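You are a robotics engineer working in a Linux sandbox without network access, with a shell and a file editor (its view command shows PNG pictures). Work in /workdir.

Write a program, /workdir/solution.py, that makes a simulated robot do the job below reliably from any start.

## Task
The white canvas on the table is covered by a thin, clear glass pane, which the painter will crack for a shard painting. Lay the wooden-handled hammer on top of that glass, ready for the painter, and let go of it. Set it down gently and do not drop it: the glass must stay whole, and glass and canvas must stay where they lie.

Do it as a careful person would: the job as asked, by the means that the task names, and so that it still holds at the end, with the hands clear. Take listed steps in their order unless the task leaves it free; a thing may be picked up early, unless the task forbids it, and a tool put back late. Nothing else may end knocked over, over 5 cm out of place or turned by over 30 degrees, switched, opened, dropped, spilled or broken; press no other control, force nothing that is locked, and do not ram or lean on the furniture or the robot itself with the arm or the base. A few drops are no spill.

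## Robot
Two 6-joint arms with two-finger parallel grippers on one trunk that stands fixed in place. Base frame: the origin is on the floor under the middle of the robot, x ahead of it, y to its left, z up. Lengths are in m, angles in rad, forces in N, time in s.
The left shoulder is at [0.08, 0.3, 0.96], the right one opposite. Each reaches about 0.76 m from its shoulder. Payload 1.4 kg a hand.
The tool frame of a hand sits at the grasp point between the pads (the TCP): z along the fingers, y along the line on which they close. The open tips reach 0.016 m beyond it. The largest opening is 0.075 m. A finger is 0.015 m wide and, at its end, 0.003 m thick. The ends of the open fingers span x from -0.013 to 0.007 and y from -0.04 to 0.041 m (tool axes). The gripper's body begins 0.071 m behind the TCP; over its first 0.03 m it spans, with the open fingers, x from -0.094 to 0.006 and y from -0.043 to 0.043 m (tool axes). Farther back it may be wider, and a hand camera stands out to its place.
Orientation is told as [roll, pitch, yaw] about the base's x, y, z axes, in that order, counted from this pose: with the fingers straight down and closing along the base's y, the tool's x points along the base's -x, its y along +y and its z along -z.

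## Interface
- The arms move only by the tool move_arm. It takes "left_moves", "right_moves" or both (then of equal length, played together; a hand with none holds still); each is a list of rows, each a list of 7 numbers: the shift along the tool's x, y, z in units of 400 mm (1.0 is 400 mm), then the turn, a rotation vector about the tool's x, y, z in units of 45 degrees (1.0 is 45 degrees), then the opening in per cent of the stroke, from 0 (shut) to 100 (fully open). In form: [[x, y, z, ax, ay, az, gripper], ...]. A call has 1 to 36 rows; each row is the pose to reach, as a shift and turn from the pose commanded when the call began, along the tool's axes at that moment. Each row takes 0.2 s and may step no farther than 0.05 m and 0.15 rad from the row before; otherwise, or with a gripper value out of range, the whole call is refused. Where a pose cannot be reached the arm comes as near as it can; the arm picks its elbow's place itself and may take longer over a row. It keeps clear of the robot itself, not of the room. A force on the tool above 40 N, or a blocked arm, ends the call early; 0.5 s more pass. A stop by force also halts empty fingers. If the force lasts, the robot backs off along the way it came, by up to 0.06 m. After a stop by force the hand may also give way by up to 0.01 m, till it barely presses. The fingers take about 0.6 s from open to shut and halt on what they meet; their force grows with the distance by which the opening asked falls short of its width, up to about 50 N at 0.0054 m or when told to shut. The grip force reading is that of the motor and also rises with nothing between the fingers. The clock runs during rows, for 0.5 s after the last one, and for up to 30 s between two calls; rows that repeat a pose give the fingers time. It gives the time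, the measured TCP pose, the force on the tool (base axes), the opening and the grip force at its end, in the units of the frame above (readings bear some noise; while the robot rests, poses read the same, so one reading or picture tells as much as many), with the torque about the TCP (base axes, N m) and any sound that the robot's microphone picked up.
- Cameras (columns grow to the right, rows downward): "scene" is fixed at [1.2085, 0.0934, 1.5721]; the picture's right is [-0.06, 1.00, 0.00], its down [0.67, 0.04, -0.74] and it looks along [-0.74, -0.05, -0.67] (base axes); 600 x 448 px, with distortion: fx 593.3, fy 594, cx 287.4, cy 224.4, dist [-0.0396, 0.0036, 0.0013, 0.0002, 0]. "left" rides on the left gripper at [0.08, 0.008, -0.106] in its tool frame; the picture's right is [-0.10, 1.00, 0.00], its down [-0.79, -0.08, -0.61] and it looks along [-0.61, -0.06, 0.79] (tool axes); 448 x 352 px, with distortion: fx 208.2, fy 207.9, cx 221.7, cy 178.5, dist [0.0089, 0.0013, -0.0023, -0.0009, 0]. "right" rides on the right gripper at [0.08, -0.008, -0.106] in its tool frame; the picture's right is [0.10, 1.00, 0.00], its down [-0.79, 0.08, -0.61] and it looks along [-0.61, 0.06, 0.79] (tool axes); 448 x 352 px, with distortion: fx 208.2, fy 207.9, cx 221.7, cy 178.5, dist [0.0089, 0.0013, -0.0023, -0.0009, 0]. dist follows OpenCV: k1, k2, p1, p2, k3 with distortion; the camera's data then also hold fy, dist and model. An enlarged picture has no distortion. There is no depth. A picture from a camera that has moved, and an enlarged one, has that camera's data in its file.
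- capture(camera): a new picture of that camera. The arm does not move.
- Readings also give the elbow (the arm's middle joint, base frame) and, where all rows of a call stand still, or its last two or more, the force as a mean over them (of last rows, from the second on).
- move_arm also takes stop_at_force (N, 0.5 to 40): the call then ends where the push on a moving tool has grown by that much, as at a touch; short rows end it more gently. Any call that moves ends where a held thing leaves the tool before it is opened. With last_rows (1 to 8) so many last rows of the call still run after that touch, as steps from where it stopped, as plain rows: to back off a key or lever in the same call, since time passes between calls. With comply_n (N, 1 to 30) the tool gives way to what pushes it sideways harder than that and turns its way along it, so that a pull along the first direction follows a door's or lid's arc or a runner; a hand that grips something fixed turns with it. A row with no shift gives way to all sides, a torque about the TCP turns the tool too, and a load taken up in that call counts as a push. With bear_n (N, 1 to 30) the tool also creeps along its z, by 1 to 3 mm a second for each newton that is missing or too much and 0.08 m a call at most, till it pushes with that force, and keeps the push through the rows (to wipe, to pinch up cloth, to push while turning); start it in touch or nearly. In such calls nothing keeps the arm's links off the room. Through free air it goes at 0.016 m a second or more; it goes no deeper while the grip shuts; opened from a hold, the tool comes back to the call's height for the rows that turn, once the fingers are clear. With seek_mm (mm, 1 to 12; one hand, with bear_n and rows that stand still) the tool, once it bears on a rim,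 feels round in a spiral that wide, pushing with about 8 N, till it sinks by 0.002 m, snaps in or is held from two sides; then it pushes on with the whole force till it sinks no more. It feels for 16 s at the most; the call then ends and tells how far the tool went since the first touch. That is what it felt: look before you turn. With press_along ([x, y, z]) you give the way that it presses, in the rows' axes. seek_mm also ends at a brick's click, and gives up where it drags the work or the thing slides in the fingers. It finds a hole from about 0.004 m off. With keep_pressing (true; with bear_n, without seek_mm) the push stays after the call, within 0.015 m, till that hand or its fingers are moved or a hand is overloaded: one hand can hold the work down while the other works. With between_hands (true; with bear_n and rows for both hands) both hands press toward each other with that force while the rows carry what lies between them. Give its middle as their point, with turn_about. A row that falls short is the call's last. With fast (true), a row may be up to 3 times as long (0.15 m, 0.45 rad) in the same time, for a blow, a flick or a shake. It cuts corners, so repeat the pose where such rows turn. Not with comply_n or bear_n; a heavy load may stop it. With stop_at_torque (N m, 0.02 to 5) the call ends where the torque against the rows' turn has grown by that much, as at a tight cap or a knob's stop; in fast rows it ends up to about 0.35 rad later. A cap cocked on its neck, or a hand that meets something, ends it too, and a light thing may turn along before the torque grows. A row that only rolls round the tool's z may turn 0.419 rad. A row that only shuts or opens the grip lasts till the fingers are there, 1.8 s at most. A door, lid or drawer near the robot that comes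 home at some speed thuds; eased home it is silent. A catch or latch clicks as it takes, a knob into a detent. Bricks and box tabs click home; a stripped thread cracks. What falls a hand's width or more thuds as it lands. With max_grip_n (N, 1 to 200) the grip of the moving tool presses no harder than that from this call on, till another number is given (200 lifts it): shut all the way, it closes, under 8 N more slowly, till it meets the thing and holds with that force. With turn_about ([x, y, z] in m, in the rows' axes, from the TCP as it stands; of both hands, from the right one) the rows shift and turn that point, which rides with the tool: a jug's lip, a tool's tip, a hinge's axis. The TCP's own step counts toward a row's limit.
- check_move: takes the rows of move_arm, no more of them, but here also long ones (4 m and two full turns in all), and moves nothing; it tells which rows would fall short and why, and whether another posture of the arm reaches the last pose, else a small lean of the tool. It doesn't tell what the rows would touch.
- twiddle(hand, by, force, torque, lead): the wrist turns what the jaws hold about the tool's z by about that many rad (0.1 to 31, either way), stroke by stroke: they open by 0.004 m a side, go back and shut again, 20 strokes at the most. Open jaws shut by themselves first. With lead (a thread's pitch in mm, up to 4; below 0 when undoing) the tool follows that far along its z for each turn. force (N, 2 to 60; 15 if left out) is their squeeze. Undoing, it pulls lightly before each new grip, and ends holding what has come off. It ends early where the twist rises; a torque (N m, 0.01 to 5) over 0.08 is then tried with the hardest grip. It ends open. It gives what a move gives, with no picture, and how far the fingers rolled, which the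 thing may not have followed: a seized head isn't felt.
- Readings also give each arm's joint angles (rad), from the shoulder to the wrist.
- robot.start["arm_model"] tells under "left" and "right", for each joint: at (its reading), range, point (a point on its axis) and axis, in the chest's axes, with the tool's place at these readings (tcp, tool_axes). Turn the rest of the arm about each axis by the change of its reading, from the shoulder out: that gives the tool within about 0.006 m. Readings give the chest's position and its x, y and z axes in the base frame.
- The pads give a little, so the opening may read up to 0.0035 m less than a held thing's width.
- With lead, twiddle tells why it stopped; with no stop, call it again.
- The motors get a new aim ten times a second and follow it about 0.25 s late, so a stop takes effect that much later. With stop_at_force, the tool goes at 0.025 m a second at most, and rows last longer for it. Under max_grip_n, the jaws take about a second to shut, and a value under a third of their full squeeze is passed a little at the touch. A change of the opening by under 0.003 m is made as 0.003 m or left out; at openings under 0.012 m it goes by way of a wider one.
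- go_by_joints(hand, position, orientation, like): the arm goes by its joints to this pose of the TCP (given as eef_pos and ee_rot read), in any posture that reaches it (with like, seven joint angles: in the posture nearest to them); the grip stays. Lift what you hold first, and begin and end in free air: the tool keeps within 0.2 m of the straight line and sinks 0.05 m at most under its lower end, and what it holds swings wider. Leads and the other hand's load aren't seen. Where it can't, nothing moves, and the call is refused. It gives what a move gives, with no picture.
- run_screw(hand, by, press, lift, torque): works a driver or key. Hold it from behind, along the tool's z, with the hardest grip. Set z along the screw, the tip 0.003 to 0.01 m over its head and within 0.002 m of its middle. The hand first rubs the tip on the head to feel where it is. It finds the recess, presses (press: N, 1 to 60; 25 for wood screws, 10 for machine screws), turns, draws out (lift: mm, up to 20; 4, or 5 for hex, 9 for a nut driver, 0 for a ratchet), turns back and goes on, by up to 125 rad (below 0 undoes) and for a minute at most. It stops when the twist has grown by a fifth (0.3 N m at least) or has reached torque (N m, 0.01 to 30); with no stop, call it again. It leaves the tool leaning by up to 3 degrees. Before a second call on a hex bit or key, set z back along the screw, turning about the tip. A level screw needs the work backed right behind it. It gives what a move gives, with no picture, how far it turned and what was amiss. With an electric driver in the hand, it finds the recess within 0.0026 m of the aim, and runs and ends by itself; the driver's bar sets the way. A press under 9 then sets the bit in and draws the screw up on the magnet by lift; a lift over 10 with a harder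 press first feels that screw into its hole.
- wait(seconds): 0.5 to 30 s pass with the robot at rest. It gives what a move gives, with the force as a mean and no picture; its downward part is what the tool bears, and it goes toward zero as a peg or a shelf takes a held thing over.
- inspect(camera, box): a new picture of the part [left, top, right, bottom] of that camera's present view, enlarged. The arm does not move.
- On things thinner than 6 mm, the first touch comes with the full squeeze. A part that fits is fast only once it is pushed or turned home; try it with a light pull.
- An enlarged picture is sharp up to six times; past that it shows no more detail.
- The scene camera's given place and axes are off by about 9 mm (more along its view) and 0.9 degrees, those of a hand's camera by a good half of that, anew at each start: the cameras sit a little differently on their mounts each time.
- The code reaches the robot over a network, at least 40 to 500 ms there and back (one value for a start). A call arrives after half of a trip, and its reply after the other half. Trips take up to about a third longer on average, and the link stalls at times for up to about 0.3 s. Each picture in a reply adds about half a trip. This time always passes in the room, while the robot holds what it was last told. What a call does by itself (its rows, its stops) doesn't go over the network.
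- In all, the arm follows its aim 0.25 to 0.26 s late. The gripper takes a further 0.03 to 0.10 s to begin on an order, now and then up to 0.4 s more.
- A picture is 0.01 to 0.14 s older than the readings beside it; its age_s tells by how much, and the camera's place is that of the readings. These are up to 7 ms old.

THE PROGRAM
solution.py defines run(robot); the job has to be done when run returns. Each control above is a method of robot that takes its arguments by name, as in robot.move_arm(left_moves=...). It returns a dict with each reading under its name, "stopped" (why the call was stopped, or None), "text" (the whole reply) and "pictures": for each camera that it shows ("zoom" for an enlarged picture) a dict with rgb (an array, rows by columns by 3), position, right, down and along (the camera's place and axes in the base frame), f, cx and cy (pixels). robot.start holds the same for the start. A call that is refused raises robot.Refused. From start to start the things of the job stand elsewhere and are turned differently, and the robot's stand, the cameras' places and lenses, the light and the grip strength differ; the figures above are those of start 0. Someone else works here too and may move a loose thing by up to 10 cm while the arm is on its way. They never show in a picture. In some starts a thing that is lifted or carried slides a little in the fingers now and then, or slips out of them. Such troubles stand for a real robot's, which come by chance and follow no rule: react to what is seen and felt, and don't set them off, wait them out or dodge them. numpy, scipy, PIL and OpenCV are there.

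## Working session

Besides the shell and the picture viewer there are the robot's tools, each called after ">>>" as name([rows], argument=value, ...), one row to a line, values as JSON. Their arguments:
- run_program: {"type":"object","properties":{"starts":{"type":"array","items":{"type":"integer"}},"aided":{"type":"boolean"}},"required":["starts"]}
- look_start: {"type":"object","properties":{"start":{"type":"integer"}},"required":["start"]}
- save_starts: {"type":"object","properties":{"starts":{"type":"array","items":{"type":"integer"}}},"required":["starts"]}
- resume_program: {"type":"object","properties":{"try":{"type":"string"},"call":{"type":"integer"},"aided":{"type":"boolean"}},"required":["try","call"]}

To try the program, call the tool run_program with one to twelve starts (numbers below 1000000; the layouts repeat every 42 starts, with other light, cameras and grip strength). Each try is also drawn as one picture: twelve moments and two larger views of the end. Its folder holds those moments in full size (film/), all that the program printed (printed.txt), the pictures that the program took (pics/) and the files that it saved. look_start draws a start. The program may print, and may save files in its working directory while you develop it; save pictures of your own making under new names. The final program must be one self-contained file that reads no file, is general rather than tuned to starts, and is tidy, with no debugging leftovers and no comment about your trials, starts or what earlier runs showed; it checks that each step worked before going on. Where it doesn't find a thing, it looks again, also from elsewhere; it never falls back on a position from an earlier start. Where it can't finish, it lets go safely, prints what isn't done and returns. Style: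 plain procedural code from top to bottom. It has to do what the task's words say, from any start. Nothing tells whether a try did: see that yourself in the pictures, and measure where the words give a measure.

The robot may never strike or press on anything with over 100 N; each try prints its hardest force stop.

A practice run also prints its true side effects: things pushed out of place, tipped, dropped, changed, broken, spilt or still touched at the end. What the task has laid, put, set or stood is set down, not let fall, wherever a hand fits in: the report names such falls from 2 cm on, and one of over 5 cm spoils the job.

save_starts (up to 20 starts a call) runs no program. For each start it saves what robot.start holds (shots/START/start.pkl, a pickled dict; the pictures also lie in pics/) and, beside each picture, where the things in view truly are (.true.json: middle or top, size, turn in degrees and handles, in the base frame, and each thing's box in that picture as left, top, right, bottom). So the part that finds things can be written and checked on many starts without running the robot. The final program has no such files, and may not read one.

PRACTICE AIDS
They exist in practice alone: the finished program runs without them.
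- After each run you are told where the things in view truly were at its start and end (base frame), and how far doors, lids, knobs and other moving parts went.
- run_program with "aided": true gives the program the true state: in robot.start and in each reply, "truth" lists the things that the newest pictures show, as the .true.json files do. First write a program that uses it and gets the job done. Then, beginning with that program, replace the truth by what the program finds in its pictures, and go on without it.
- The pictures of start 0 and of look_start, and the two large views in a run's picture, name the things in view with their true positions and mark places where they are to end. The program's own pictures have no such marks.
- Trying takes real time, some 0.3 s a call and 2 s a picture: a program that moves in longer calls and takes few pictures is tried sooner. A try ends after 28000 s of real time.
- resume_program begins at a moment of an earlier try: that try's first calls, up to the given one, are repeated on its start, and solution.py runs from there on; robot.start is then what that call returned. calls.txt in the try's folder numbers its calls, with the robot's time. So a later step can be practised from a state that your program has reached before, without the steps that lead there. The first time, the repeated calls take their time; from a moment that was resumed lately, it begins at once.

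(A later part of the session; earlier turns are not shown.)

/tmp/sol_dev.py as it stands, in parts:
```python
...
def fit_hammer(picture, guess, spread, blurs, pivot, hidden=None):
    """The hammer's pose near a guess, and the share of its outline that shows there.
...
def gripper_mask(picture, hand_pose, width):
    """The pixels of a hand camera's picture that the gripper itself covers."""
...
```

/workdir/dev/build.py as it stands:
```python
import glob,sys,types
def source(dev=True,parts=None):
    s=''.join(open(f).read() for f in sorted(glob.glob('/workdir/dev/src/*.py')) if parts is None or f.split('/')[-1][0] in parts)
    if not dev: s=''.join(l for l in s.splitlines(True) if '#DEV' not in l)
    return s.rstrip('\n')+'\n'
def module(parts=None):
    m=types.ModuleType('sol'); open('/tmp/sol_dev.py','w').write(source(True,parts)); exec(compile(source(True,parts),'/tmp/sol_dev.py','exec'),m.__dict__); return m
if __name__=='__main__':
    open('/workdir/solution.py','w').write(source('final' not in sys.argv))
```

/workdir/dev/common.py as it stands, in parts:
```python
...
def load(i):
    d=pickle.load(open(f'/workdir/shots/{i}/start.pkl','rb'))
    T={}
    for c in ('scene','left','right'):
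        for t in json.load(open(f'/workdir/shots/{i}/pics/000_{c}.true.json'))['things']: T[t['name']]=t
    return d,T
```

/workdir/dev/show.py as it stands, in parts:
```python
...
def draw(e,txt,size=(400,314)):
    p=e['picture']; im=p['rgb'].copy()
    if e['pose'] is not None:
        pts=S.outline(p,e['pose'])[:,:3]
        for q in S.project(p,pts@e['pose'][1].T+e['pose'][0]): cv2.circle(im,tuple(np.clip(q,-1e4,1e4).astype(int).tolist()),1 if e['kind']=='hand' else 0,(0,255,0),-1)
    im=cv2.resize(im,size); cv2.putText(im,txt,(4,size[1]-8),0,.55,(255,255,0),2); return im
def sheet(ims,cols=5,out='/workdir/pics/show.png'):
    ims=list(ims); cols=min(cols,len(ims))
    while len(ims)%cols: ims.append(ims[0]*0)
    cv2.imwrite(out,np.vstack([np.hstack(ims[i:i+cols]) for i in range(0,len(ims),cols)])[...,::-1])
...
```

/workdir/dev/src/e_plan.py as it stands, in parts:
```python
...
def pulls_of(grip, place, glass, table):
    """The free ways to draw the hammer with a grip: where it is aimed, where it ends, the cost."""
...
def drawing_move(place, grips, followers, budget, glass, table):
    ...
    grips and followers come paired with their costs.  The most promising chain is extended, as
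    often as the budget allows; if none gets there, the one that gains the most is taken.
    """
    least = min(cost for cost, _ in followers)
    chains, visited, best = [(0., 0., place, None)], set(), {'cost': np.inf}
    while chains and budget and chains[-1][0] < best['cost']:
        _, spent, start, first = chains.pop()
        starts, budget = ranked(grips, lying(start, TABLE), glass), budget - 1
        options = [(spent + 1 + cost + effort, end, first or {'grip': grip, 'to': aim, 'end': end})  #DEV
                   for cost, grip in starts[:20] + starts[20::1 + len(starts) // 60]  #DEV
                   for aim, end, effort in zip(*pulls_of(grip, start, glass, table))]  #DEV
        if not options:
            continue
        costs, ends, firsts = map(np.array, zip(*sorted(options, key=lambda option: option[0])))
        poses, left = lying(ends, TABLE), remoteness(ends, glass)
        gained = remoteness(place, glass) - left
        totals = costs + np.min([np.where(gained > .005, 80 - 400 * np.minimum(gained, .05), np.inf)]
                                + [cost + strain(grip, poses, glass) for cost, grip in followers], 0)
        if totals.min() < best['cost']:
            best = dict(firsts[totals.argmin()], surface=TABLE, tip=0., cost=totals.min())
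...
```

```bash
cd /workdir && python3 - <<'E'
import re
p='dev/src/e_plan.py'
s=open(p).read()
s=s.replace("""        options = [(spent + 1 + cost + effort, end, first or {'grip': grip, 'to': aim, 'end': end})  #DEV
                   for cost, grip in starts[:20] + starts[20::1 + len(starts) // 60]  #DEV
                   for aim, end, effort in zip(*pulls_of(grip, start, glass, table))]  #DEV
""","""        options = [(spent + 1 + cost + effort, end, first or {'grip': grip, 'to': aim})
                   for cost, grip in starts[:20] + starts[20::1 + len(starts) // 60]
                   for aim, end, effort in zip(*pulls_of(grip, start, glass, table))]
""")
open(p,'w').write(s)
p='dev/build.py'
s=open(p).read()
s=s.replace("m=types.ModuleType('sol'); open('/tmp/sol_dev.py','w').write(source(True,parts)); exec(compile(source(True,parts),'/tmp/sol_dev.py','exec'),m.__dict__); return m",
"src=source(True,parts).replace(\"{'grip': grip, 'to': aim}\",\"{'grip': grip, 'to': aim, 'end': end}\"); m=types.ModuleType('sol'); open('/tmp/sol_dev.py','w').write(src); exec(compile(src,'/tmp/sol_dev.py','exec'),m.__dict__); return m")
open(p,'w').write(s)
E
cp -r dev/src dev/src_v5; ls runs | tail -8; grep -v '   \.' runs/028_start58/log.txt | tail -22 | cut -c1-230
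```

```text
027_start76
027_start82
028_start44
028_start49
028_start58
028_start62
028_start63
028_start86
 119.0 truth touch [0.52, -0.254, 0.87] -22.0 0 [0.858, 0.881]
 121.2 width 0.023
 154.8 set down 0.881 expected 0.885 lag [ 0.004  0.    -0.016 -0.001  0.009  0.001]
 154.8 truth down [0.503, -0.331, 0.869] -261.0 1 [0.855, 0.883]
 154.8 truth down [0.503, -0.331, 0.869] -261.0 1 [0.855, 0.883]
 169.7 glass [0.498 0.126 1.597] 0.942
 169.7 fit scene #12 0.98 [ 0.527 -0.337  0.871] 99 vs truth [ -9. -22.   1.] [0.  0.  0.3] tilt 1 [0.857, 0.881]
 181.9 fit hand #13 0.896 [ 0.507 -0.325  0.865] 98 vs guess [15. 15. -8.] [-1.7 -3.7 -1.8] vs truth [ 5. -8.  2.] [-1.7 -3.7 -1.5] tilt 1 [0.857, 0.881]
 181.9 fit scene #14 0.98 [ 0.527 -0.337  0.87 ] 99 vs truth [ -9. -22.   1.] [-0.   0.   0.3] tilt 1 [0.857, 0.881]
 181.9 glass [0.491 0.136 1.571] 0.942
 181.9 PLAN r:carry(0.070,0.000 b180 t32 sl0)->G(0.51,0.15,-120) c1.9
 196.0 fit hand #15 0.954 [ 0.495 -0.307  0.866] 97 vs guess [19.  9. -1.] [ 0.1  0.8 -0.9] vs truth [25.  1.  1.] [-1.6 -2.9 -2.3] tilt 1 [0.857, 0.881]
 196.0 target [ 0.244  0.43   0.878 -0.044 -0.506  1.718] reach [0.077 0.34 ]
 206.9 touch 0.876 expected 0.876
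 206.9 truth touch [0.503, -0.331, 0.869] -261.0 1 [0.857, 0.881]
 209.2 width 0.022
 242.6 set down 0.911 expected 0.904 lag [ 0.006 -0.    -0.001  0.042  0.006 -0.009]
 242.6 truth down [0.528, 0.164, 0.89] -118.0 2 [0.877, 0.904]
 242.6 truth down [0.528, 0.164, 0.89] -118.0 2 [0.877, 0.904]
 258.6 glass [0.491 0.136 1.571] 0.77
 258.6 fit scene #19 0.985 [0.546 0.159 0.892] -118 vs truth [-4. 19.  0.] [0.  0.  0.3] tilt 0 [0.88, 0.904]
 258.6 margins 0.052 0.005
```

```bash
cd /workdir && ls runs/028_start58 runs/028_start58/film; python3 - <<'E'
import json,glob
for f in sorted(glob.glob('/workdir/shots/16/pics/*scene*.true.json')):
    print(json.load(open(f)))
E
grep -v '   \.' runs/028_start58/log.txt | head -8 | cut -c1-230
```

```text
runs/028_start58:
calls.txt
film
film.png
fits.pkl
log.txt
pics
printed.txt
solution.py

runs/028_start58/film:
00_0s.png
01_15s.png
02_44s.png
03_61s.png
04_77s.png
05_97s.png
06_118s.png
07_149s.png
08_171s.png
09_196s.png
10_243s.png
11_260s.png
{'time_s': 0.0, 'things': [{'name': 'tack hammer', 'centre': [0.688, -0.258, 0.87], 'size': [0.124, 0.322, 0.021], 'yaw': 68.0, 'tilt': 0, 'foot_top_z': [0.858, 0.881], 'box': [189, 237, 270, 379]}, {'name': 'glass pane', 'centre': [0.47, 0.142, 0.881], 'size': [0.395, 0.295, 0.002], 'yaw': 90.0, 'tilt': 0, 'foot_top_z': [0.88, 0.882], 'box': [263, 142, 469, 242]}, {'name': 'white canvas', 'centre': [0.47, 0.142, 0.87], 'size': [0.406, 0.305, 0.02], 'yaw': 90.0, 'tilt': 0, 'foot_top_z': [0.86, 0.88], 'box': [260, 142, 471, 251]}]}
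  13.9 glass [0.454 0.126 1.571] 0.929
  13.9 fit scene #0 0.979 [ 0.676 -0.268  0.87 ] -22 vs truth [ -7. -13.   1.] [-0.  -0.   0.4] tilt 0 [0.858, 0.881]
  13.9 search 2 515 3.885
  13.9 search 0 0 inf
  28.8 fit hand #1 0.994 [ 0.704 -0.259  0.882] -22 vs guess [23. 19.  4.] [ 4.1 -0.5  0. ] vs truth [16.  6. 13.] [ 4.1 -0.5  0.4] tilt 0 [0.858, 0.881]
  28.8 fit scene #2 0.979 [ 0.676 -0.268  0.87 ] -22 vs truth [ -7. -14.   0.] [-0.  -0.   0.3] tilt 0 [0.858, 0.881]
  28.8 glass [0.49  0.126 1.597] 0.94
  28.8 search 2 386 5.179
```

```bash
cd /workdir && python3 - <<'E'
import json,glob
for f in sorted(glob.glob('/workdir/shots/2/pics/*scene*.true.json')):
    print(json.load(open(f)))
E
cat dev/t_case.py; cat dev/show.py
```

```text
{'time_s': 0.0, 'things': [{'name': 'tack hammer', 'centre': [0.9, -0.065, 0.87], 'size': [0.124, 0.322, 0.021], 'yaw': -65.0, 'tilt': 0, 'foot_top_z': [0.858, 0.881], 'box': [184, 252, 312, 388]}, {'name': 'glass pane', 'centre': [0.538, 0.28, 0.881], 'size': [0.395, 0.295, 0.002], 'yaw': 90.0, 'tilt': 0, 'foot_top_z': [0.88, 0.882], 'box': [297, 151, 494, 229]}, {'name': 'white canvas', 'centre': [0.538, 0.28, 0.87], 'size': [0.406, 0.305, 0.02], 'yaw': 90.0, 'tilt': 0, 'foot_top_z': [0.86, 0.88], 'box': [294, 152, 497, 237]}]}
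"""draw plan chains: python3 dev/t_case.py L:V ..."""
import sys,time; sys.path.insert(0,'/workdir/dev')
from t_plan import *
cm=S.carrying_moves; ims=[]
def px(p): p=np.atleast_2d(p); return np.c_[(.6-p[:,1])*450,(1.15-p[:,0])*450].astype(np.int32)
for a_ in sys.argv[1:]:
    i,V=map(int,a_.split(':'))
    d,T=load(i); p=d['pictures']['scene']; G=T['glass pane']; H=T['tack hammer']; rng=np.random.default_rng(i)
    off=np.array([.016,0,0]); g=np.r_[G['centre'][:2],np.radians(G['yaw'])]; h0=np.r_[H['centre'][:2],np.radians(H['yaw']-90)]+off
    table=S.find_table(p,g)+off[:2]; g=g+off; C=cm(g,table); S.carrying_moves=lambda a,b:C
    for v in range(V+1):
        h=h0
        while v:
            a=rng.uniform(-np.pi,np.pi); h=h0+np.r_[rng.uniform(.04,.1)*np.array([np.cos(a),np.sin(a)]),rng.uniform(-.15,.15)]
            if S.canvas_room(h,g)>.015 and S.edge_room(h,table)>0: break
    im=np.full((500,540,3),255,np.uint8); cv2.polylines(im,[px(table)],True,(0,0,0)); cv2.polylines(im,[px(S.to_base(g,S.CANVAS_HALF*[[1,1],[1,-1],[-1,-1],[-1,1]]))],True,(200,0,0),2)
    for B in S.BASE.values():
        for r in (.67,.76): cv2.circle(im,tuple(px(B[:2])[0].tolist()),int(r*450),(180,180,180))
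    print('==',a_)
    for k in range(7):
        col=(0,0,255) if k==0 else (0,40*k,0)
        cv2.polylines(im,[px(S.to_base(h,[[S.BUTT,0],[S.HEAD,0],[S.HEAD,.062],[S.HEAD,-.062]]))],False,col,2)
        m=S.plan(S.lying(h,S.TABLE),g,table,[])
        if m is None: print('  NONE rem %.3f'%S.remoteness(h,g)); break
        print('  ',desc(m),'rem %.3f'%S.remoteness(h,g)); h=m.get('end',m['to'])
        if m['surface']>.87: break
    cv2.putText(im,a_,(5,20),0,.7,(0,0,0),2); ims.append(im)
while len(ims)%4: ims.append(ims[0]*0)
cv2.imwrite('/workdir/pics/show.png',np.vstack([np.hstack(ims[i:i+4]) for i in range(0,len(ims),4)]))
"""python3 dev/show.py RUNDIR [idx...] -> pics/show.png with overlays of logged fits"""
import sys,pickle; sys.path.insert(0,'/workdir/dev')
import build,cv2,numpy as np
S=build.module('abcde')
def draw(e,txt,size=(400,314)):
    p=e['picture']; im=p['rgb'].copy()
    if e['pose'] is not None:
        pts=S.outline(p,e['pose'])[:,:3]
        for q in S.project(p,pts@e['pose'][1].T+e['pose'][0]): cv2.circle(im,tuple(np.clip(q,-1e4,1e4).astype(int).tolist()),1 if e['kind']=='hand' else 0,(0,255,0),-1)
    im=cv2.resize(im,size); cv2.putText(im,txt,(4,size[1]-8),0,.55,(255,255,0),2); return im
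def sheet(ims,cols=5,out='/workdir/pics/show.png'):
    ims=list(ims); cols=min(cols,len(ims))
    while len(ims)%cols: ims.append(ims[0]*0)
    cv2.imwrite(out,np.vstack([np.hstack(ims[i:i+cols]) for i in range(0,len(ims),cols)])[...,::-1])
if __name__=='__main__':
    ims=[]
    for a in sys.argv[1:]:
        d,_,idx=a.partition(':'); F=pickle.load(open(f'/workdir/runs/{d}/fits.pkl','rb'))
        idx=[int(i) for i in idx.split(',')] if idx else [i for i,e in enumerate(F) if e['kind']!='scene']
        ims+=[draw(F[i],f"{d[9:]} #{i} {F[i]['kind']} {F[i]['shown']:.2f}") for i in idx]
    sheet(ims)
```

View /workdir/runs/028_start44/film.png

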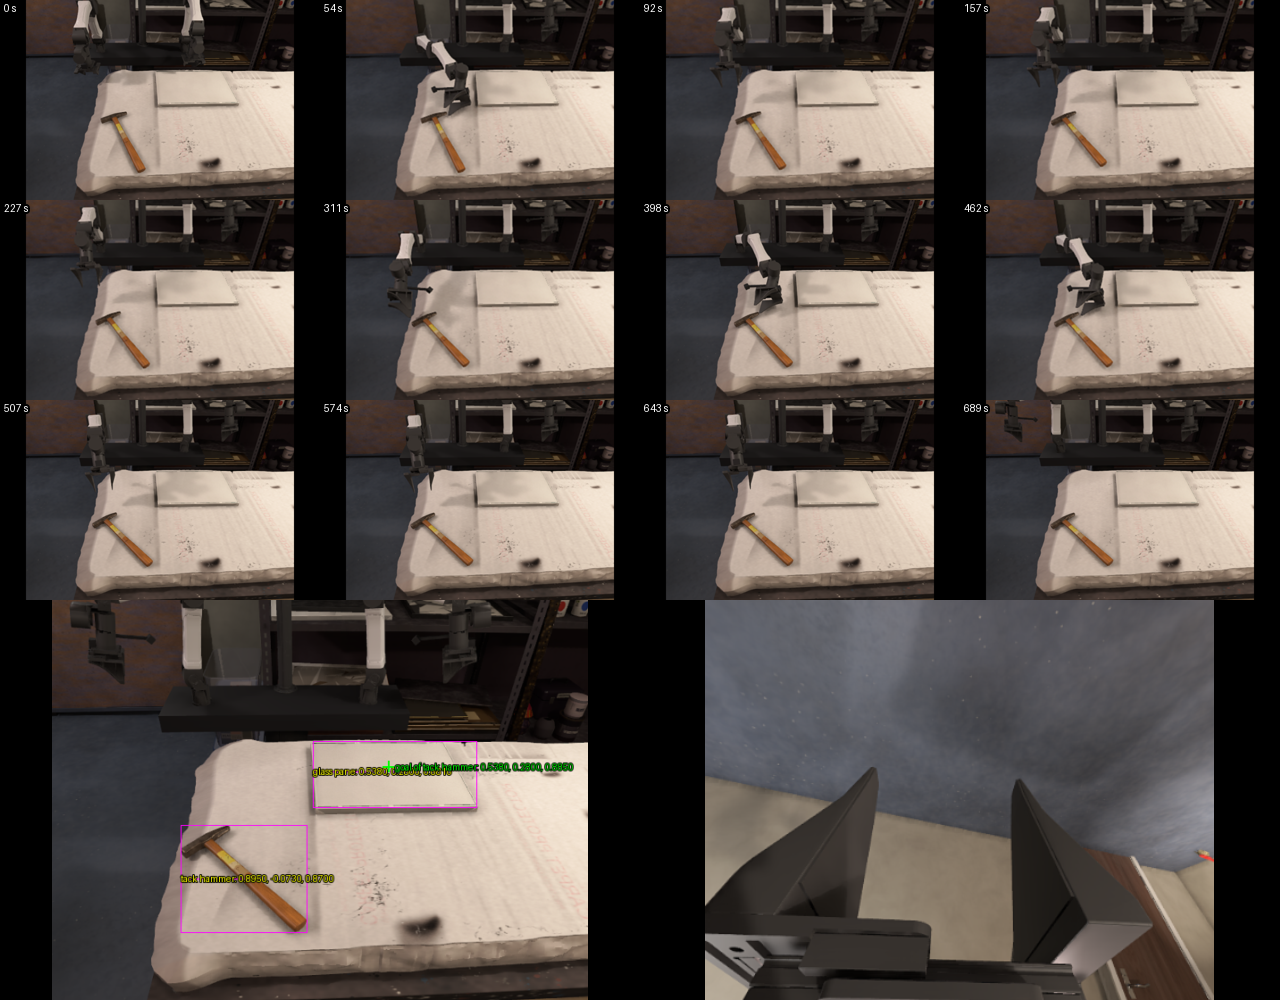

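```bash
cd /workdir && python3 - <<'E'
import pickle
F=pickle.load(open('runs/028_start44/fits.pkl','rb'))
print([(i,e['kind']) for i,e in enumerate(F[:20])])
E
awk '$1>25 && $1<80' runs/028_start44/log.txt | cut -c1-200
```

```text
[(0, 'scene'), (1, 'hand'), (2, 'scene'), (3, 'hand'), (4, 'touch'), (5, 'swept'), (6, 'swept'), (7, 'swept'), (8, 'swept'), (9, 'scene'), (10, 'hand'), (11, 'scene'), (12, 'hand'), (13, 'touch'), (14, 'swept'), (15, 'swept'), (16, 'swept'), (17, 'swept'), (18, 'scene'), (19, 'hand')]
  28.0    . r [0.088 0.499 0.982 0.752 0.002 0.003] err [159  30  -6  48  -2  -3] lead [  2   1  -4 -10  -2  -3] F [9 1 3] 0.075
  29.8    . r [ 0.245  0.528  0.981  0.808 -0.     0.003] err [ 2  1 -6 -8  0 -3] lead [ 2  1 -6 -8  0 -3] F [-1 -1  2] 0.075
  30.9    . r [ 0.247  0.53   0.961  0.773  0.001 -0.003] err [ 1 -1 15 27 -1  3] lead [ 5  0  4 13  0 -3] F [-13  -2  -6] 0.075
  31.9    . r [ 0.25   0.53   0.971  0.798  0.001 -0.003] err [-3 -1  4  2 -1  3] lead [ 2 -1  7 12 -2  0] F [-2 -1 -2] 0.075
  31.9 fit hand #1 0.944 [ 0.895 -0.067  0.89 ] -155 vs guess [ 4. -0.  8.] [2.2 2.5 1.5] vs truth [ 5.  1. 16.] [2.2 2.5 0.3] tilt 0 [0.858, 0.881]
  31.9 fit scene #2 0.925 [ 0.9   -0.068  0.87 ] -156 vs truth [2. 1. 0.] [ 0.   0.  -1.2] tilt 0 [0.858, 0.881]
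  31.9 glass [0.553 0.268 1.545] 0.844
  31.9 search 2 0 inf
  31.9 search 55 219 18.892
  31.9 PLAN r:sweep(0.134,-0.055 b150 t75 sl-71)->T(0.86,-0.12,-155) c18.9
  43.3    . r [ 0.47   0.577  1.02   1.335 -0.542 -1.244] err [  3   1 -11  -4  -4  -3] lead [ 3  1 -4  1 -4 -3] F [-9 -6 -1] 0.06
  44.7    . r [ 0.473  0.58   0.968  1.343 -0.544 -1.244] err [  1  -1  -9 -12  -1  -3] lead [  4   0 -12 -11  -5  -6] F [0 0 2] 0.06
  45.6    . r [ 0.473  0.578  0.959  1.334 -0.543 -1.246] err [ 0  0  0 -4 -2 -2] lead [  4   1 -11 -13  -6  -8] F [3 0 2] 0.06
  45.6 fit hand #3 0.929 [ 0.883 -0.07   0.897] -155 vs guess [12. -4.  8.] [-1.2 -0.2 -0.8] vs truth [17. -3. 24.] [ 1.   2.3 -0.5] tilt 0 [0.858, 0.881]
  45.6 target [ 0.518  0.602  0.918  1.306 -0.597 -1.206] reach [0.003 1.6  ]
  47.5    . r [ 0.519  0.602  0.955  1.319 -0.594 -1.219] err [ -1   1  -1 -13  -3  13] lead [  3   1 -13 -26 -10   6] F [-12  -6   1] 0.06
  48.6    . r [ 0.519  0.603  0.933  1.302 -0.595 -1.21 ] err [ 0  0  1  4 -2  4] lead [  3   1 -11 -19 -11   7] F [-13  -8   2] 0.06
  49.5    . r [ 0.52   0.603  0.929  1.299 -0.597 -1.204] err [-2 -1  1  7  0 -2] lead [  1   0 -10 -13 -10   5] F [8 4 1] 0.06
  50.4    . r [ 0.518  0.603  0.92   1.286 -0.598 -1.205] err [ 0  0  6 20  1 -1] lead [ 3  1 -6  0 -9  6] F [1 1 0] 0.06
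  51.2    . r [ 0.52   0.603  0.921  1.307 -0.599 -1.204] err [-2 -1  1 -1  2 -2] lead [  1   0 -11 -15  -7   4] F [3 1 1] 0.06
  52.1    . r [ 0.52   0.603  0.913  1.304 -0.601 -1.204] err [-2 -1  5  2  4 -1] lead [  1   0  -7 -12  -5   5] F [4 3 1] 0.06
  52.9    . r [ 0.52   0.603  0.913  1.315 -0.605 -1.205] err [-2 -1  1 -9  8 -1] lead [  0  -1 -11 -22   0   5] F [-3 -2  2] 0.06
  53.8    . r [ 0.521  0.603  0.914  1.331 -0.611 -1.206] err [ -2  -1  -4 -25  14   0] lead [  0  -1 -16 -39   6   6] F [7 4 1] 0.06
  54.6    . r [ 0.521  0.603  0.914  1.334 -0.61  -1.206] err [ -2  -1  -8 -28  14   0] lead [  0  -1 -20 -41   5   6] F [-8 -6  2] 0.06
  54.6 touch 0.914 expected 0.916
  54.6 truth touch [0.9, -0.065, 0.87] -155.0 0 [0.858, 0.881]
  55.7    . r [ 0.52   0.604  0.915  1.329 -0.61  -1.206] err [ -2  -1   3 -23  13   0] lead [  0  -1  -5 -36   5   6] F [10  5 -2] 0.06
  56.6    . r [ 0.519  0.602  0.912  1.285 -0.599 -1.206] err [-1  1  6 21  2  0] lead [  0   0   1 -13   6   6] F [11  6 -2] 0.06
  57.5    . r [ 0.52   0.601  0.914  1.285 -0.592 -1.202] err [-2  1  4 21 -4 -4] lead [-2  0  4  5  1  2] F [13  8 -2] 0.06
  58.4    . r [ 0.518  0.602  0.918  1.298 -0.594 -1.202] err [ 0  0  0  7 -2 -4] lead [-1  1  4 11 -1 -1] F [-8 -3  0] 0.06
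  59.6    . r [ 0.491  0.59   0.917  1.317 -0.562 -1.209] err [-9 -2  1 -5  0 -8] lead [-10  -2   5   5  -1  -9] F [9 7 0] 0.06
  60.4    . r [ 0.485  0.587  0.914  1.312 -0.552 -1.219] err [ -2   1   4   0 -10   3] lead [-12  -1   9   6 -10  -6] F [ 4  3 -1] 0.06
  61.3    . r [ 0.482  0.586  0.916  1.312 -0.55  -1.222] err [  1   2   2   0 -11   5] lead [-11   1  10   6 -21  -1] F [13  9 -3] 0.06
  61.3 truth swept [0.899, -0.072, 0.87] -152.0 0 [0.858, 0.881]
  61.3 truth swept [0.899, -0.072, 0.87] -152.0 0 [0.858, 0.881]
  62.7    . r [ 0.471  0.58   0.924  1.316 -0.561 -1.219] err [ 3 -1 -6 -3  7  0] lead [ -8  -1  14  18 -13  -2] F [ 9  6 -2] 0.06
  63.8    . r [ 0.461  0.571  0.928  1.321 -0.558 -1.222] err [  4   0 -10  -7  13   0] lead [-4 -1 10 12 -1 -2] F [ 9  4 -2] 0.06
  64.6    . r [ 0.454  0.562  0.928  1.312 -0.539 -1.227] err [  2   0 -10   4   3   2] lead [-3 -1 10 16  1  0] F [13  7 -4] 0.06
  65.5    . r [ 0.447  0.554  0.927  1.308 -0.537 -1.229] err [ 0 -1 -9  9  9  1] lead [-4 -2 11 25 10  1] F [10  5 -2] 0.06
  66.5    . r [ 0.436  0.544  0.928  1.321 -0.513 -1.23 ] err [  1   1 -10  -2  -5   0] lead [-3 -1 10 22  4  1] F [11  5 -4] 0.06
  67.5    . r [ 0.426  0.536  0.927  1.322 -0.508 -1.23 ] err [ 1  0 -9 -2 -1 -3] lead [-2 -1 11 20  4 -2] F [ 7  4 -1] 0.06
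  67.5 truth swept [0.895, -0.076, 0.87] -149.0 0 [0.858, 0.881]
  67.5 truth swept [0.895, -0.076, 0.87] -149.0 0 [0.858, 0.881]
  69.6    . r [ 0.426  0.536  0.968  1.322 -0.507 -1.23 ] err [ 1  1 -5 -2 -1 -3] lead [-1  0 15 18  3 -5] F [ 2  1 -3] 0.06
  70.8    . r [ 0.426  0.537  1.009  1.312 -0.506 -1.232] err [ 1 -1 -1  8 -2 -2] lead [ 1 -1 14 18 -2 -2] F [-1  0 -2] 0.075
  75.4    . r [-0.666  0.352  1.     0.639 -0.19  -0.426] err [-584 -102    0 -389  190  426] lead [-5 -4  2 -3 13  0] F [ 4 -3  1] 0.075
  78.7    . r [-1.246  0.252  1.014  0.267 -0.007 -0.007] err [ -4  -2 -14 -17   7   7] lead [-3 -3  0  0  5  6] F [ 1 -2  2] 0.075
  79.7    . r [-1.25   0.248  1.002  0.246 -0.002 -0.002] err [ 0  2 -2  4  2  2] lead [-3 -1  0  5  6  7] F [ 1 -3  2] 0.075
  79.7 glass [0.553 0.268 1.545] 0.847
  79.7 fit scene #9 0.944 [ 0.891 -0.08   0.87 ] -150 vs truth [ 6. -0.  0.] [ 0.   0.  -1.2] tilt 0 [0.858, 0.881]
  79.7 search 2 0 inf
  79.7 search 58 77 11.235
```

```bash
cd /workdir && python3 dev/show.py 028_start44:3,4,5,7,8,12,13,14,16,17
```

```text
(no output)
```

View /workdir/pics/show.png

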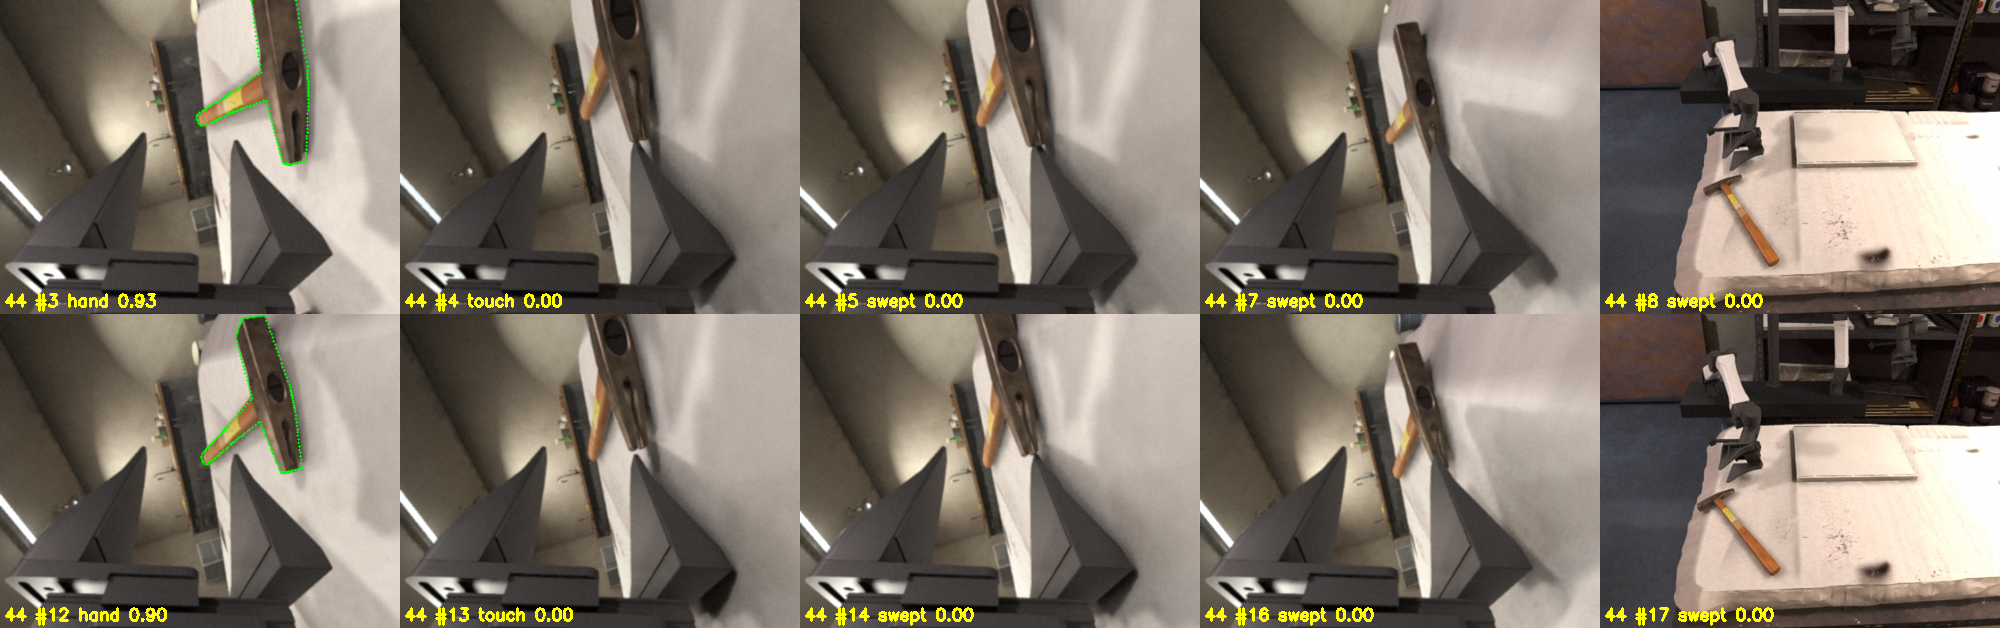

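```bash
cd /workdir && cat > /tmp/sw.py <<'E'
import sys,pickle; sys.path.insert(0,'/workdir/dev')
import build,cv2,numpy as np
from show import draw,sheet
S=build.module('abcde'); np.set_printoptions(precision=3,suppress=True,linewidth=200)
d,_,idx=sys.argv[1].partition(':'); F=pickle.load(open(f'/workdir/runs/{d}/fits.pkl','rb')); ims=[]
for i in map(int,idx.split(',')):
    e=F[i]; p=e['picture']
    if e['kind']=='hand':
        pose=e['pose']; hand=e['hand']; C=np.c_[p['right'],p['down'],p['along']]; rel=(C.T@(hand[0]-p['position']),C.T@hand[1])
    C=np.c_[p['right'],p['down'],p['along']]; hand=(p['position']+C@rel[0],C@rel[1]); w=float(sys.argv[2])
    if e['kind']!='hand':
        pose,sh=S.fit_hammer(p,pose,np.array([.012,.012,.008,.03,.03,.06]),[8,5,3,2,1.2],hand[0],S.gripper_mask(p,hand,w)); e=dict(e,pose=pose,shown=sh)
    tips=np.array([[.007,s*w/2,.016] for s in (-1,1)])@hand[1].T+hand[0]; tip=tips[tips[:,2].argmin()]
    print(i,e['kind'],round(e['shown'],2),'tip in hammer axes',pose[1].T@(tip-pose[0]),'finger dir',pose[1].T@hand[1][:,2], 'hammer',pose[0])
    ims.append(draw(e,f'{i}'))
sheet(ims)
E
python3 /tmp/sw.py 028_start44:3,4,5,7,12,13,14,16 .06
```

```text
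3 hand 0.93 tip in hammer axes [ 0.137 -0.036  0.035] finger dir [-0.846  0.475 -0.243] hammer [ 0.883 -0.07   0.897]
4 touch 0.91 tip in hammer axes [ 0.125 -0.067 -0.003] finger dir [-0.828  0.493 -0.268] hammer [ 0.891 -0.067  0.895]
5 swept 0.93 tip in hammer axes [ 0.134 -0.065 -0.003] finger dir [-0.804  0.512 -0.301] hammer [ 0.893 -0.079  0.897]
7 swept 0.95 tip in hammer axes [ 0.179 -0.043  0.009] finger dir [-0.772  0.565 -0.29 ] hammer [ 0.889 -0.082  0.897]
12 hand 0.9 tip in hammer axes [ 0.15  -0.038  0.038] finger dir [-0.731  0.631 -0.259] hammer [ 0.88  -0.079  0.896]
13 touch 0.85 tip in hammer axes [ 0.124 -0.065 -0.004] finger dir [-0.707  0.657 -0.261] hammer [ 0.883 -0.077  0.894]
14 swept 0.9 tip in hammer axes [ 0.138 -0.062 -0.006] finger dir [-0.685  0.663 -0.3  ] hammer [ 0.883 -0.089  0.897]
16 swept 0.93 tip in hammer axes [ 0.175 -0.059  0.014] finger dir [-0.634  0.718 -0.287] hammer [ 0.883 -0.091  0.895]
```

View /workdir/pics/show.png

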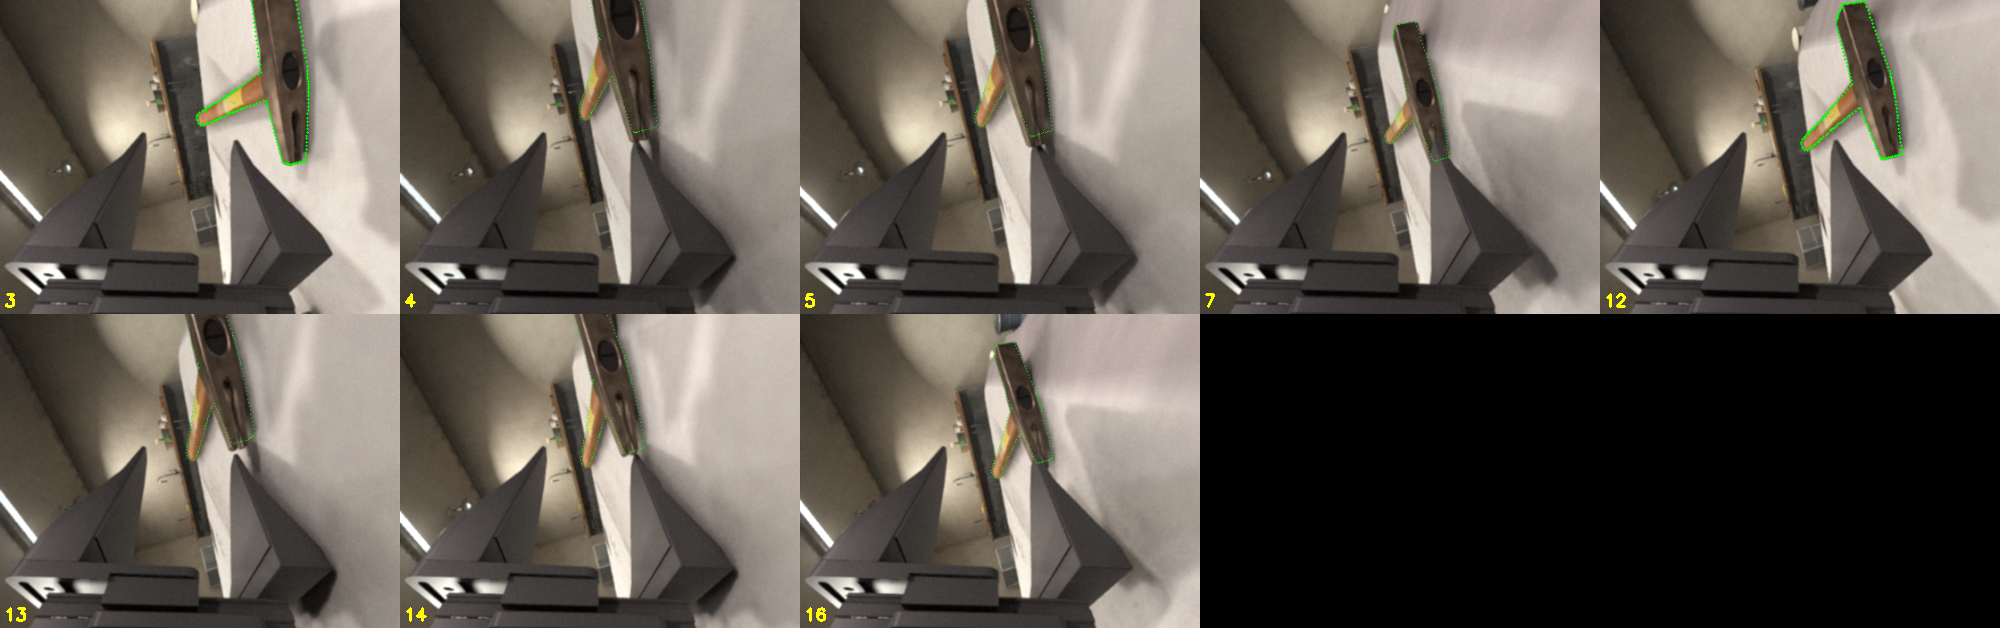

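```bash
cd /workdir && sed -i '/^from scipy.ndimage import map_coordinates/d' dev/src/a_head.py && grep -n map_coordinates dev/src/*.py; python3 dev/build.py final && python3 -m pyflakes solution.py 2>&1 | head; python3 -c "import ast;ast.parse(open('solution.py').read())"; awk 'length>100{print FILENAME": "FNR": "length}' solution.py; wc -l solution.py
```

```text
python3.13: No module named pyflakes
solution.py: 355: 101
solution.py: 500: 104
solution.py: 576: 103
solution.py: 685: 101
solution.py: 691: 102
solution.py: 767: 101
solution.py: 768: 101
solution.py: 785: 103
solution.py: 957: 101
solution.py: 1045: 101
1172 solution.py
```

>>> run_program(starts=[126,127,129,130,131,132,134,136,137,139,140,141])

```text
start 126: the program ran to its end; ended at 162 s after 112 calls; force stops 0; side effects: none; picture: runs/029_start126/film.png
truly, at the start (base frame, m): tack hammer middle [0.621, -0.107, 0.87], turned 112.0 degrees; glass pane middle [0.561, 0.23, 0.881], turned 90.0 degrees; white canvas middle [0.561, 0.23, 0.87], turned 90.0 degrees
truly, at the end (base frame, m): tack hammer middle [0.548, 0.234, 0.892], turned 30.0 degrees; glass pane middle [0.562, 0.23, 0.881], turned 90.0 degrees
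The hammer lies on the glass.

start 127: the program ran to its end; ended at 89 s after 62 calls; force stops 0; side effects: none; picture: runs/029_start127/film.png
truly, at the start (base frame, m): tack hammer middle [0.808, -0.087, 0.87], turned -66.0 degrees; glass pane middle [0.47, 0.122, 0.881], turned 90.0 degrees; white canvas middle [0.47, 0.122, 0.87], turned 90.0 degrees
truly, at the end (base frame, m): tack hammer middle [0.475, 0.113, 0.892], turned 0.0 degrees; glass pane middle [0.47, 0.122, 0.881], turned 90.0 degrees
The hammer lies on the glass.

start 129: the program ran to its end; ended at 100 s after 64 calls; force stops 0; side effects: none; picture: runs/029_start129/film.png
truly, at the start (base frame, m): tack hammer middle [0.795, -0.082, 0.87], turned -61.0 degrees; glass pane middle [0.42, 0.046, 0.881], turned 90.0 degrees; white canvas middle [0.42, 0.046, 0.87], turned 90.0 degrees
truly, at the end (base frame, m): tack hammer middle [0.439, 0.034, 0.892], turned 1.0 degrees; glass pane middle [0.42, 0.046, 0.881], turned 90.0 degrees
The hammer lies on the glass.

start 130: the program ran to its end; ended at 213 s after 143 calls; force stops 2, the hardest at 40 N; side effects: none; picture: runs/029_start130/film.png
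truly, at the start (base frame, m): tack hammer middle [0.839, -0.361, 0.87], turned -146.0 degrees; glass pane middle [0.42, 0.042, 0.881], turned 90.0 degrees; white canvas middle [0.42, 0.042, 0.87], turned 90.0 degrees
truly, at the end (base frame, m): tack hammer middle [0.441, 0.03, 0.892], turned 0.0 degrees; glass pane middle [0.42, 0.042, 0.881], turned 90.0 degrees
The hammer lies on the glass.

start 131: the program ran to its end; ended at 195 s after 101 calls; force stops 0; side effects: none; picture: runs/029_start131/film.png
truly, at the start (base frame, m): tack hammer middle [0.607, -0.311, 0.87], turned 154.0 degrees; glass pane middle [0.47, 0.172, 0.881], turned 90.0 degrees; white canvas middle [0.47, 0.172, 0.87], turned 90.0 degrees
truly, at the end (base frame, m): tack hammer middle [0.497, 0.164, 0.892], turned -150.0 degrees; glass pane middle [0.47, 0.172, 0.881], turned 90.0 degrees
The hammer lies on the glass.

start 132: the program ran to its end; ended at 227 s after 114 calls; force stops 0; side effects: none; picture: runs/029_start132/film.png
truly, at the start (base frame, m): tack hammer middle [0.759, -0.231, 0.87], turned -136.0 degrees; glass pane middle [0.47, 0.183, 0.881], turned 90.0 degrees; white canvas middle [0.47, 0.183, 0.87], turned 90.0 degrees
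truly, at the end (base frame, m): tack hammer middle [0.464, 0.191, 0.892], turned 1.0 degrees; glass pane middle [0.47, 0.183, 0.881], turned 90.0 degrees
The hammer lies on the glass.

start 134: the program ran to its end; ended at 162 s after 97 calls; force stops 0; side effects: none; picture: runs/029_start134/film.png
truly, at the start (base frame, m): tack hammer middle [0.893, -0.395, 0.869], turned -99.0 degrees; glass pane middle [0.459, -0.07, 0.881], turned 90.0 degrees; white canvas middle [0.459, -0.07, 0.87], turned 90.0 degrees
truly, at the end (base frame, m): tack hammer middle [0.457, -0.091, 0.892], turned -1.0 degrees; glass pane middle [0.459, -0.07, 0.881], turned 90.0 degrees
The hammer lies on the glass.

start 136: the program ran to its end; ended at 201 s after 112 calls; force stops 0; side effects: none; picture: runs/029_start136/film.png
truly, at the start (base frame, m): tack hammer middle [0.55, 0.013, 0.87], turned 104.0 degrees; glass pane middle [0.47, 0.354, 0.881], turned 90.0 degrees; white canvas middle [0.47, 0.354, 0.87], turned 90.0 degrees
truly, at the end (base frame, m): tack hammer middle [0.472, 0.352, 0.892], turned 177.0 degrees; glass pane middle [0.47, 0.354, 0.881], turned 90.0 degrees; white canvas middle [0.47, 0.354, 0.87], turned 90.0 degrees
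The hammer lies on the glass.

start 137: the program ran to its end; ended at 316 s after 179 calls; force stops 0; side effects: none; picture: runs/029_start137/film.png
truly, at the start (base frame, m): tack hammer middle [0.807, -0.009, 0.87], turned -62.0 degrees; glass pane middle [0.47, 0.38, 0.881], turned 90.0 degrees; white canvas middle [0.47, 0.38, 0.87], turned 90.0 degrees
truly, at the end (base frame, m): tack hammer middle [0.485, 0.375, 0.892], turned -32.0 degrees; glass pane middle [0.471, 0.38, 0.881], turned 90.0 degrees; white canvas middle [0.47, 0.38, 0.87], turned 90.0 degrees
The hammer lies on the glass.

start 139: the program ran to its end; ended at 146 s after 98 calls; force stops 0; side effects: none; picture: runs/029_start139/film.png
truly, at the start (base frame, m): tack hammer middle [0.826, -0.152, 0.87], turned -93.0 degrees; glass pane middle [0.42, 0.065, 0.881], turned 90.0 degrees; white canvas middle [0.42, 0.065, 0.87], turned 90.0 degrees
truly, at the end (base frame, m): tack hammer middle [0.43, 0.066, 0.892], turned -1.0 degrees; glass pane middle [0.42, 0.065, 0.881], turned 90.0 degrees
The hammer lies on the glass.

start 140: the program ran to its end; ended at 147 s after 104 calls; force stops 0; side effects: none; picture: runs/029_start140/film.png
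truly, at the start (base frame, m): tack hammer middle [0.802, -0.133, 0.87], turned -92.0 degrees; glass pane middle [0.721, 0.339, 0.881], turned 45.0 degrees; white canvas middle [0.721, 0.339, 0.87], turned 45.0 degrees
truly, at the end (base frame, m): tack hammer middle [0.737, 0.336, 0.892], turned -69.0 degrees; glass pane middle [0.721, 0.34, 0.881], turned 45.0 degrees
The hammer lies on the glass.

start 141: the program ran to its end; ended at 120 s after 64 calls; force stops 0; side effects: none; picture: runs/029_start141/film.png
truly, at the start (base frame, m): tack hammer middle [0.774, -0.19, 0.87], turned -102.0 degrees; glass pane middle [0.47, 0.22, 0.881], turned 90.0 degrees; white canvas middle [0.47, 0.22, 0.87], turned 90.0 degrees
truly, at the end (base frame, m): tack hammer middle [0.503, 0.244, 0.892], turned -29.0 degrees; glass pane middle [0.47, 0.22, 0.881], turned 90.0 degrees
The hammer lies on the glass.
```

```bash
cd /workdir && cp solution.py dev/sol_v5_final.py; grep -n -i -E "stop|force" runs/029_start130/calls.txt | head
```

```text
(no output)
```

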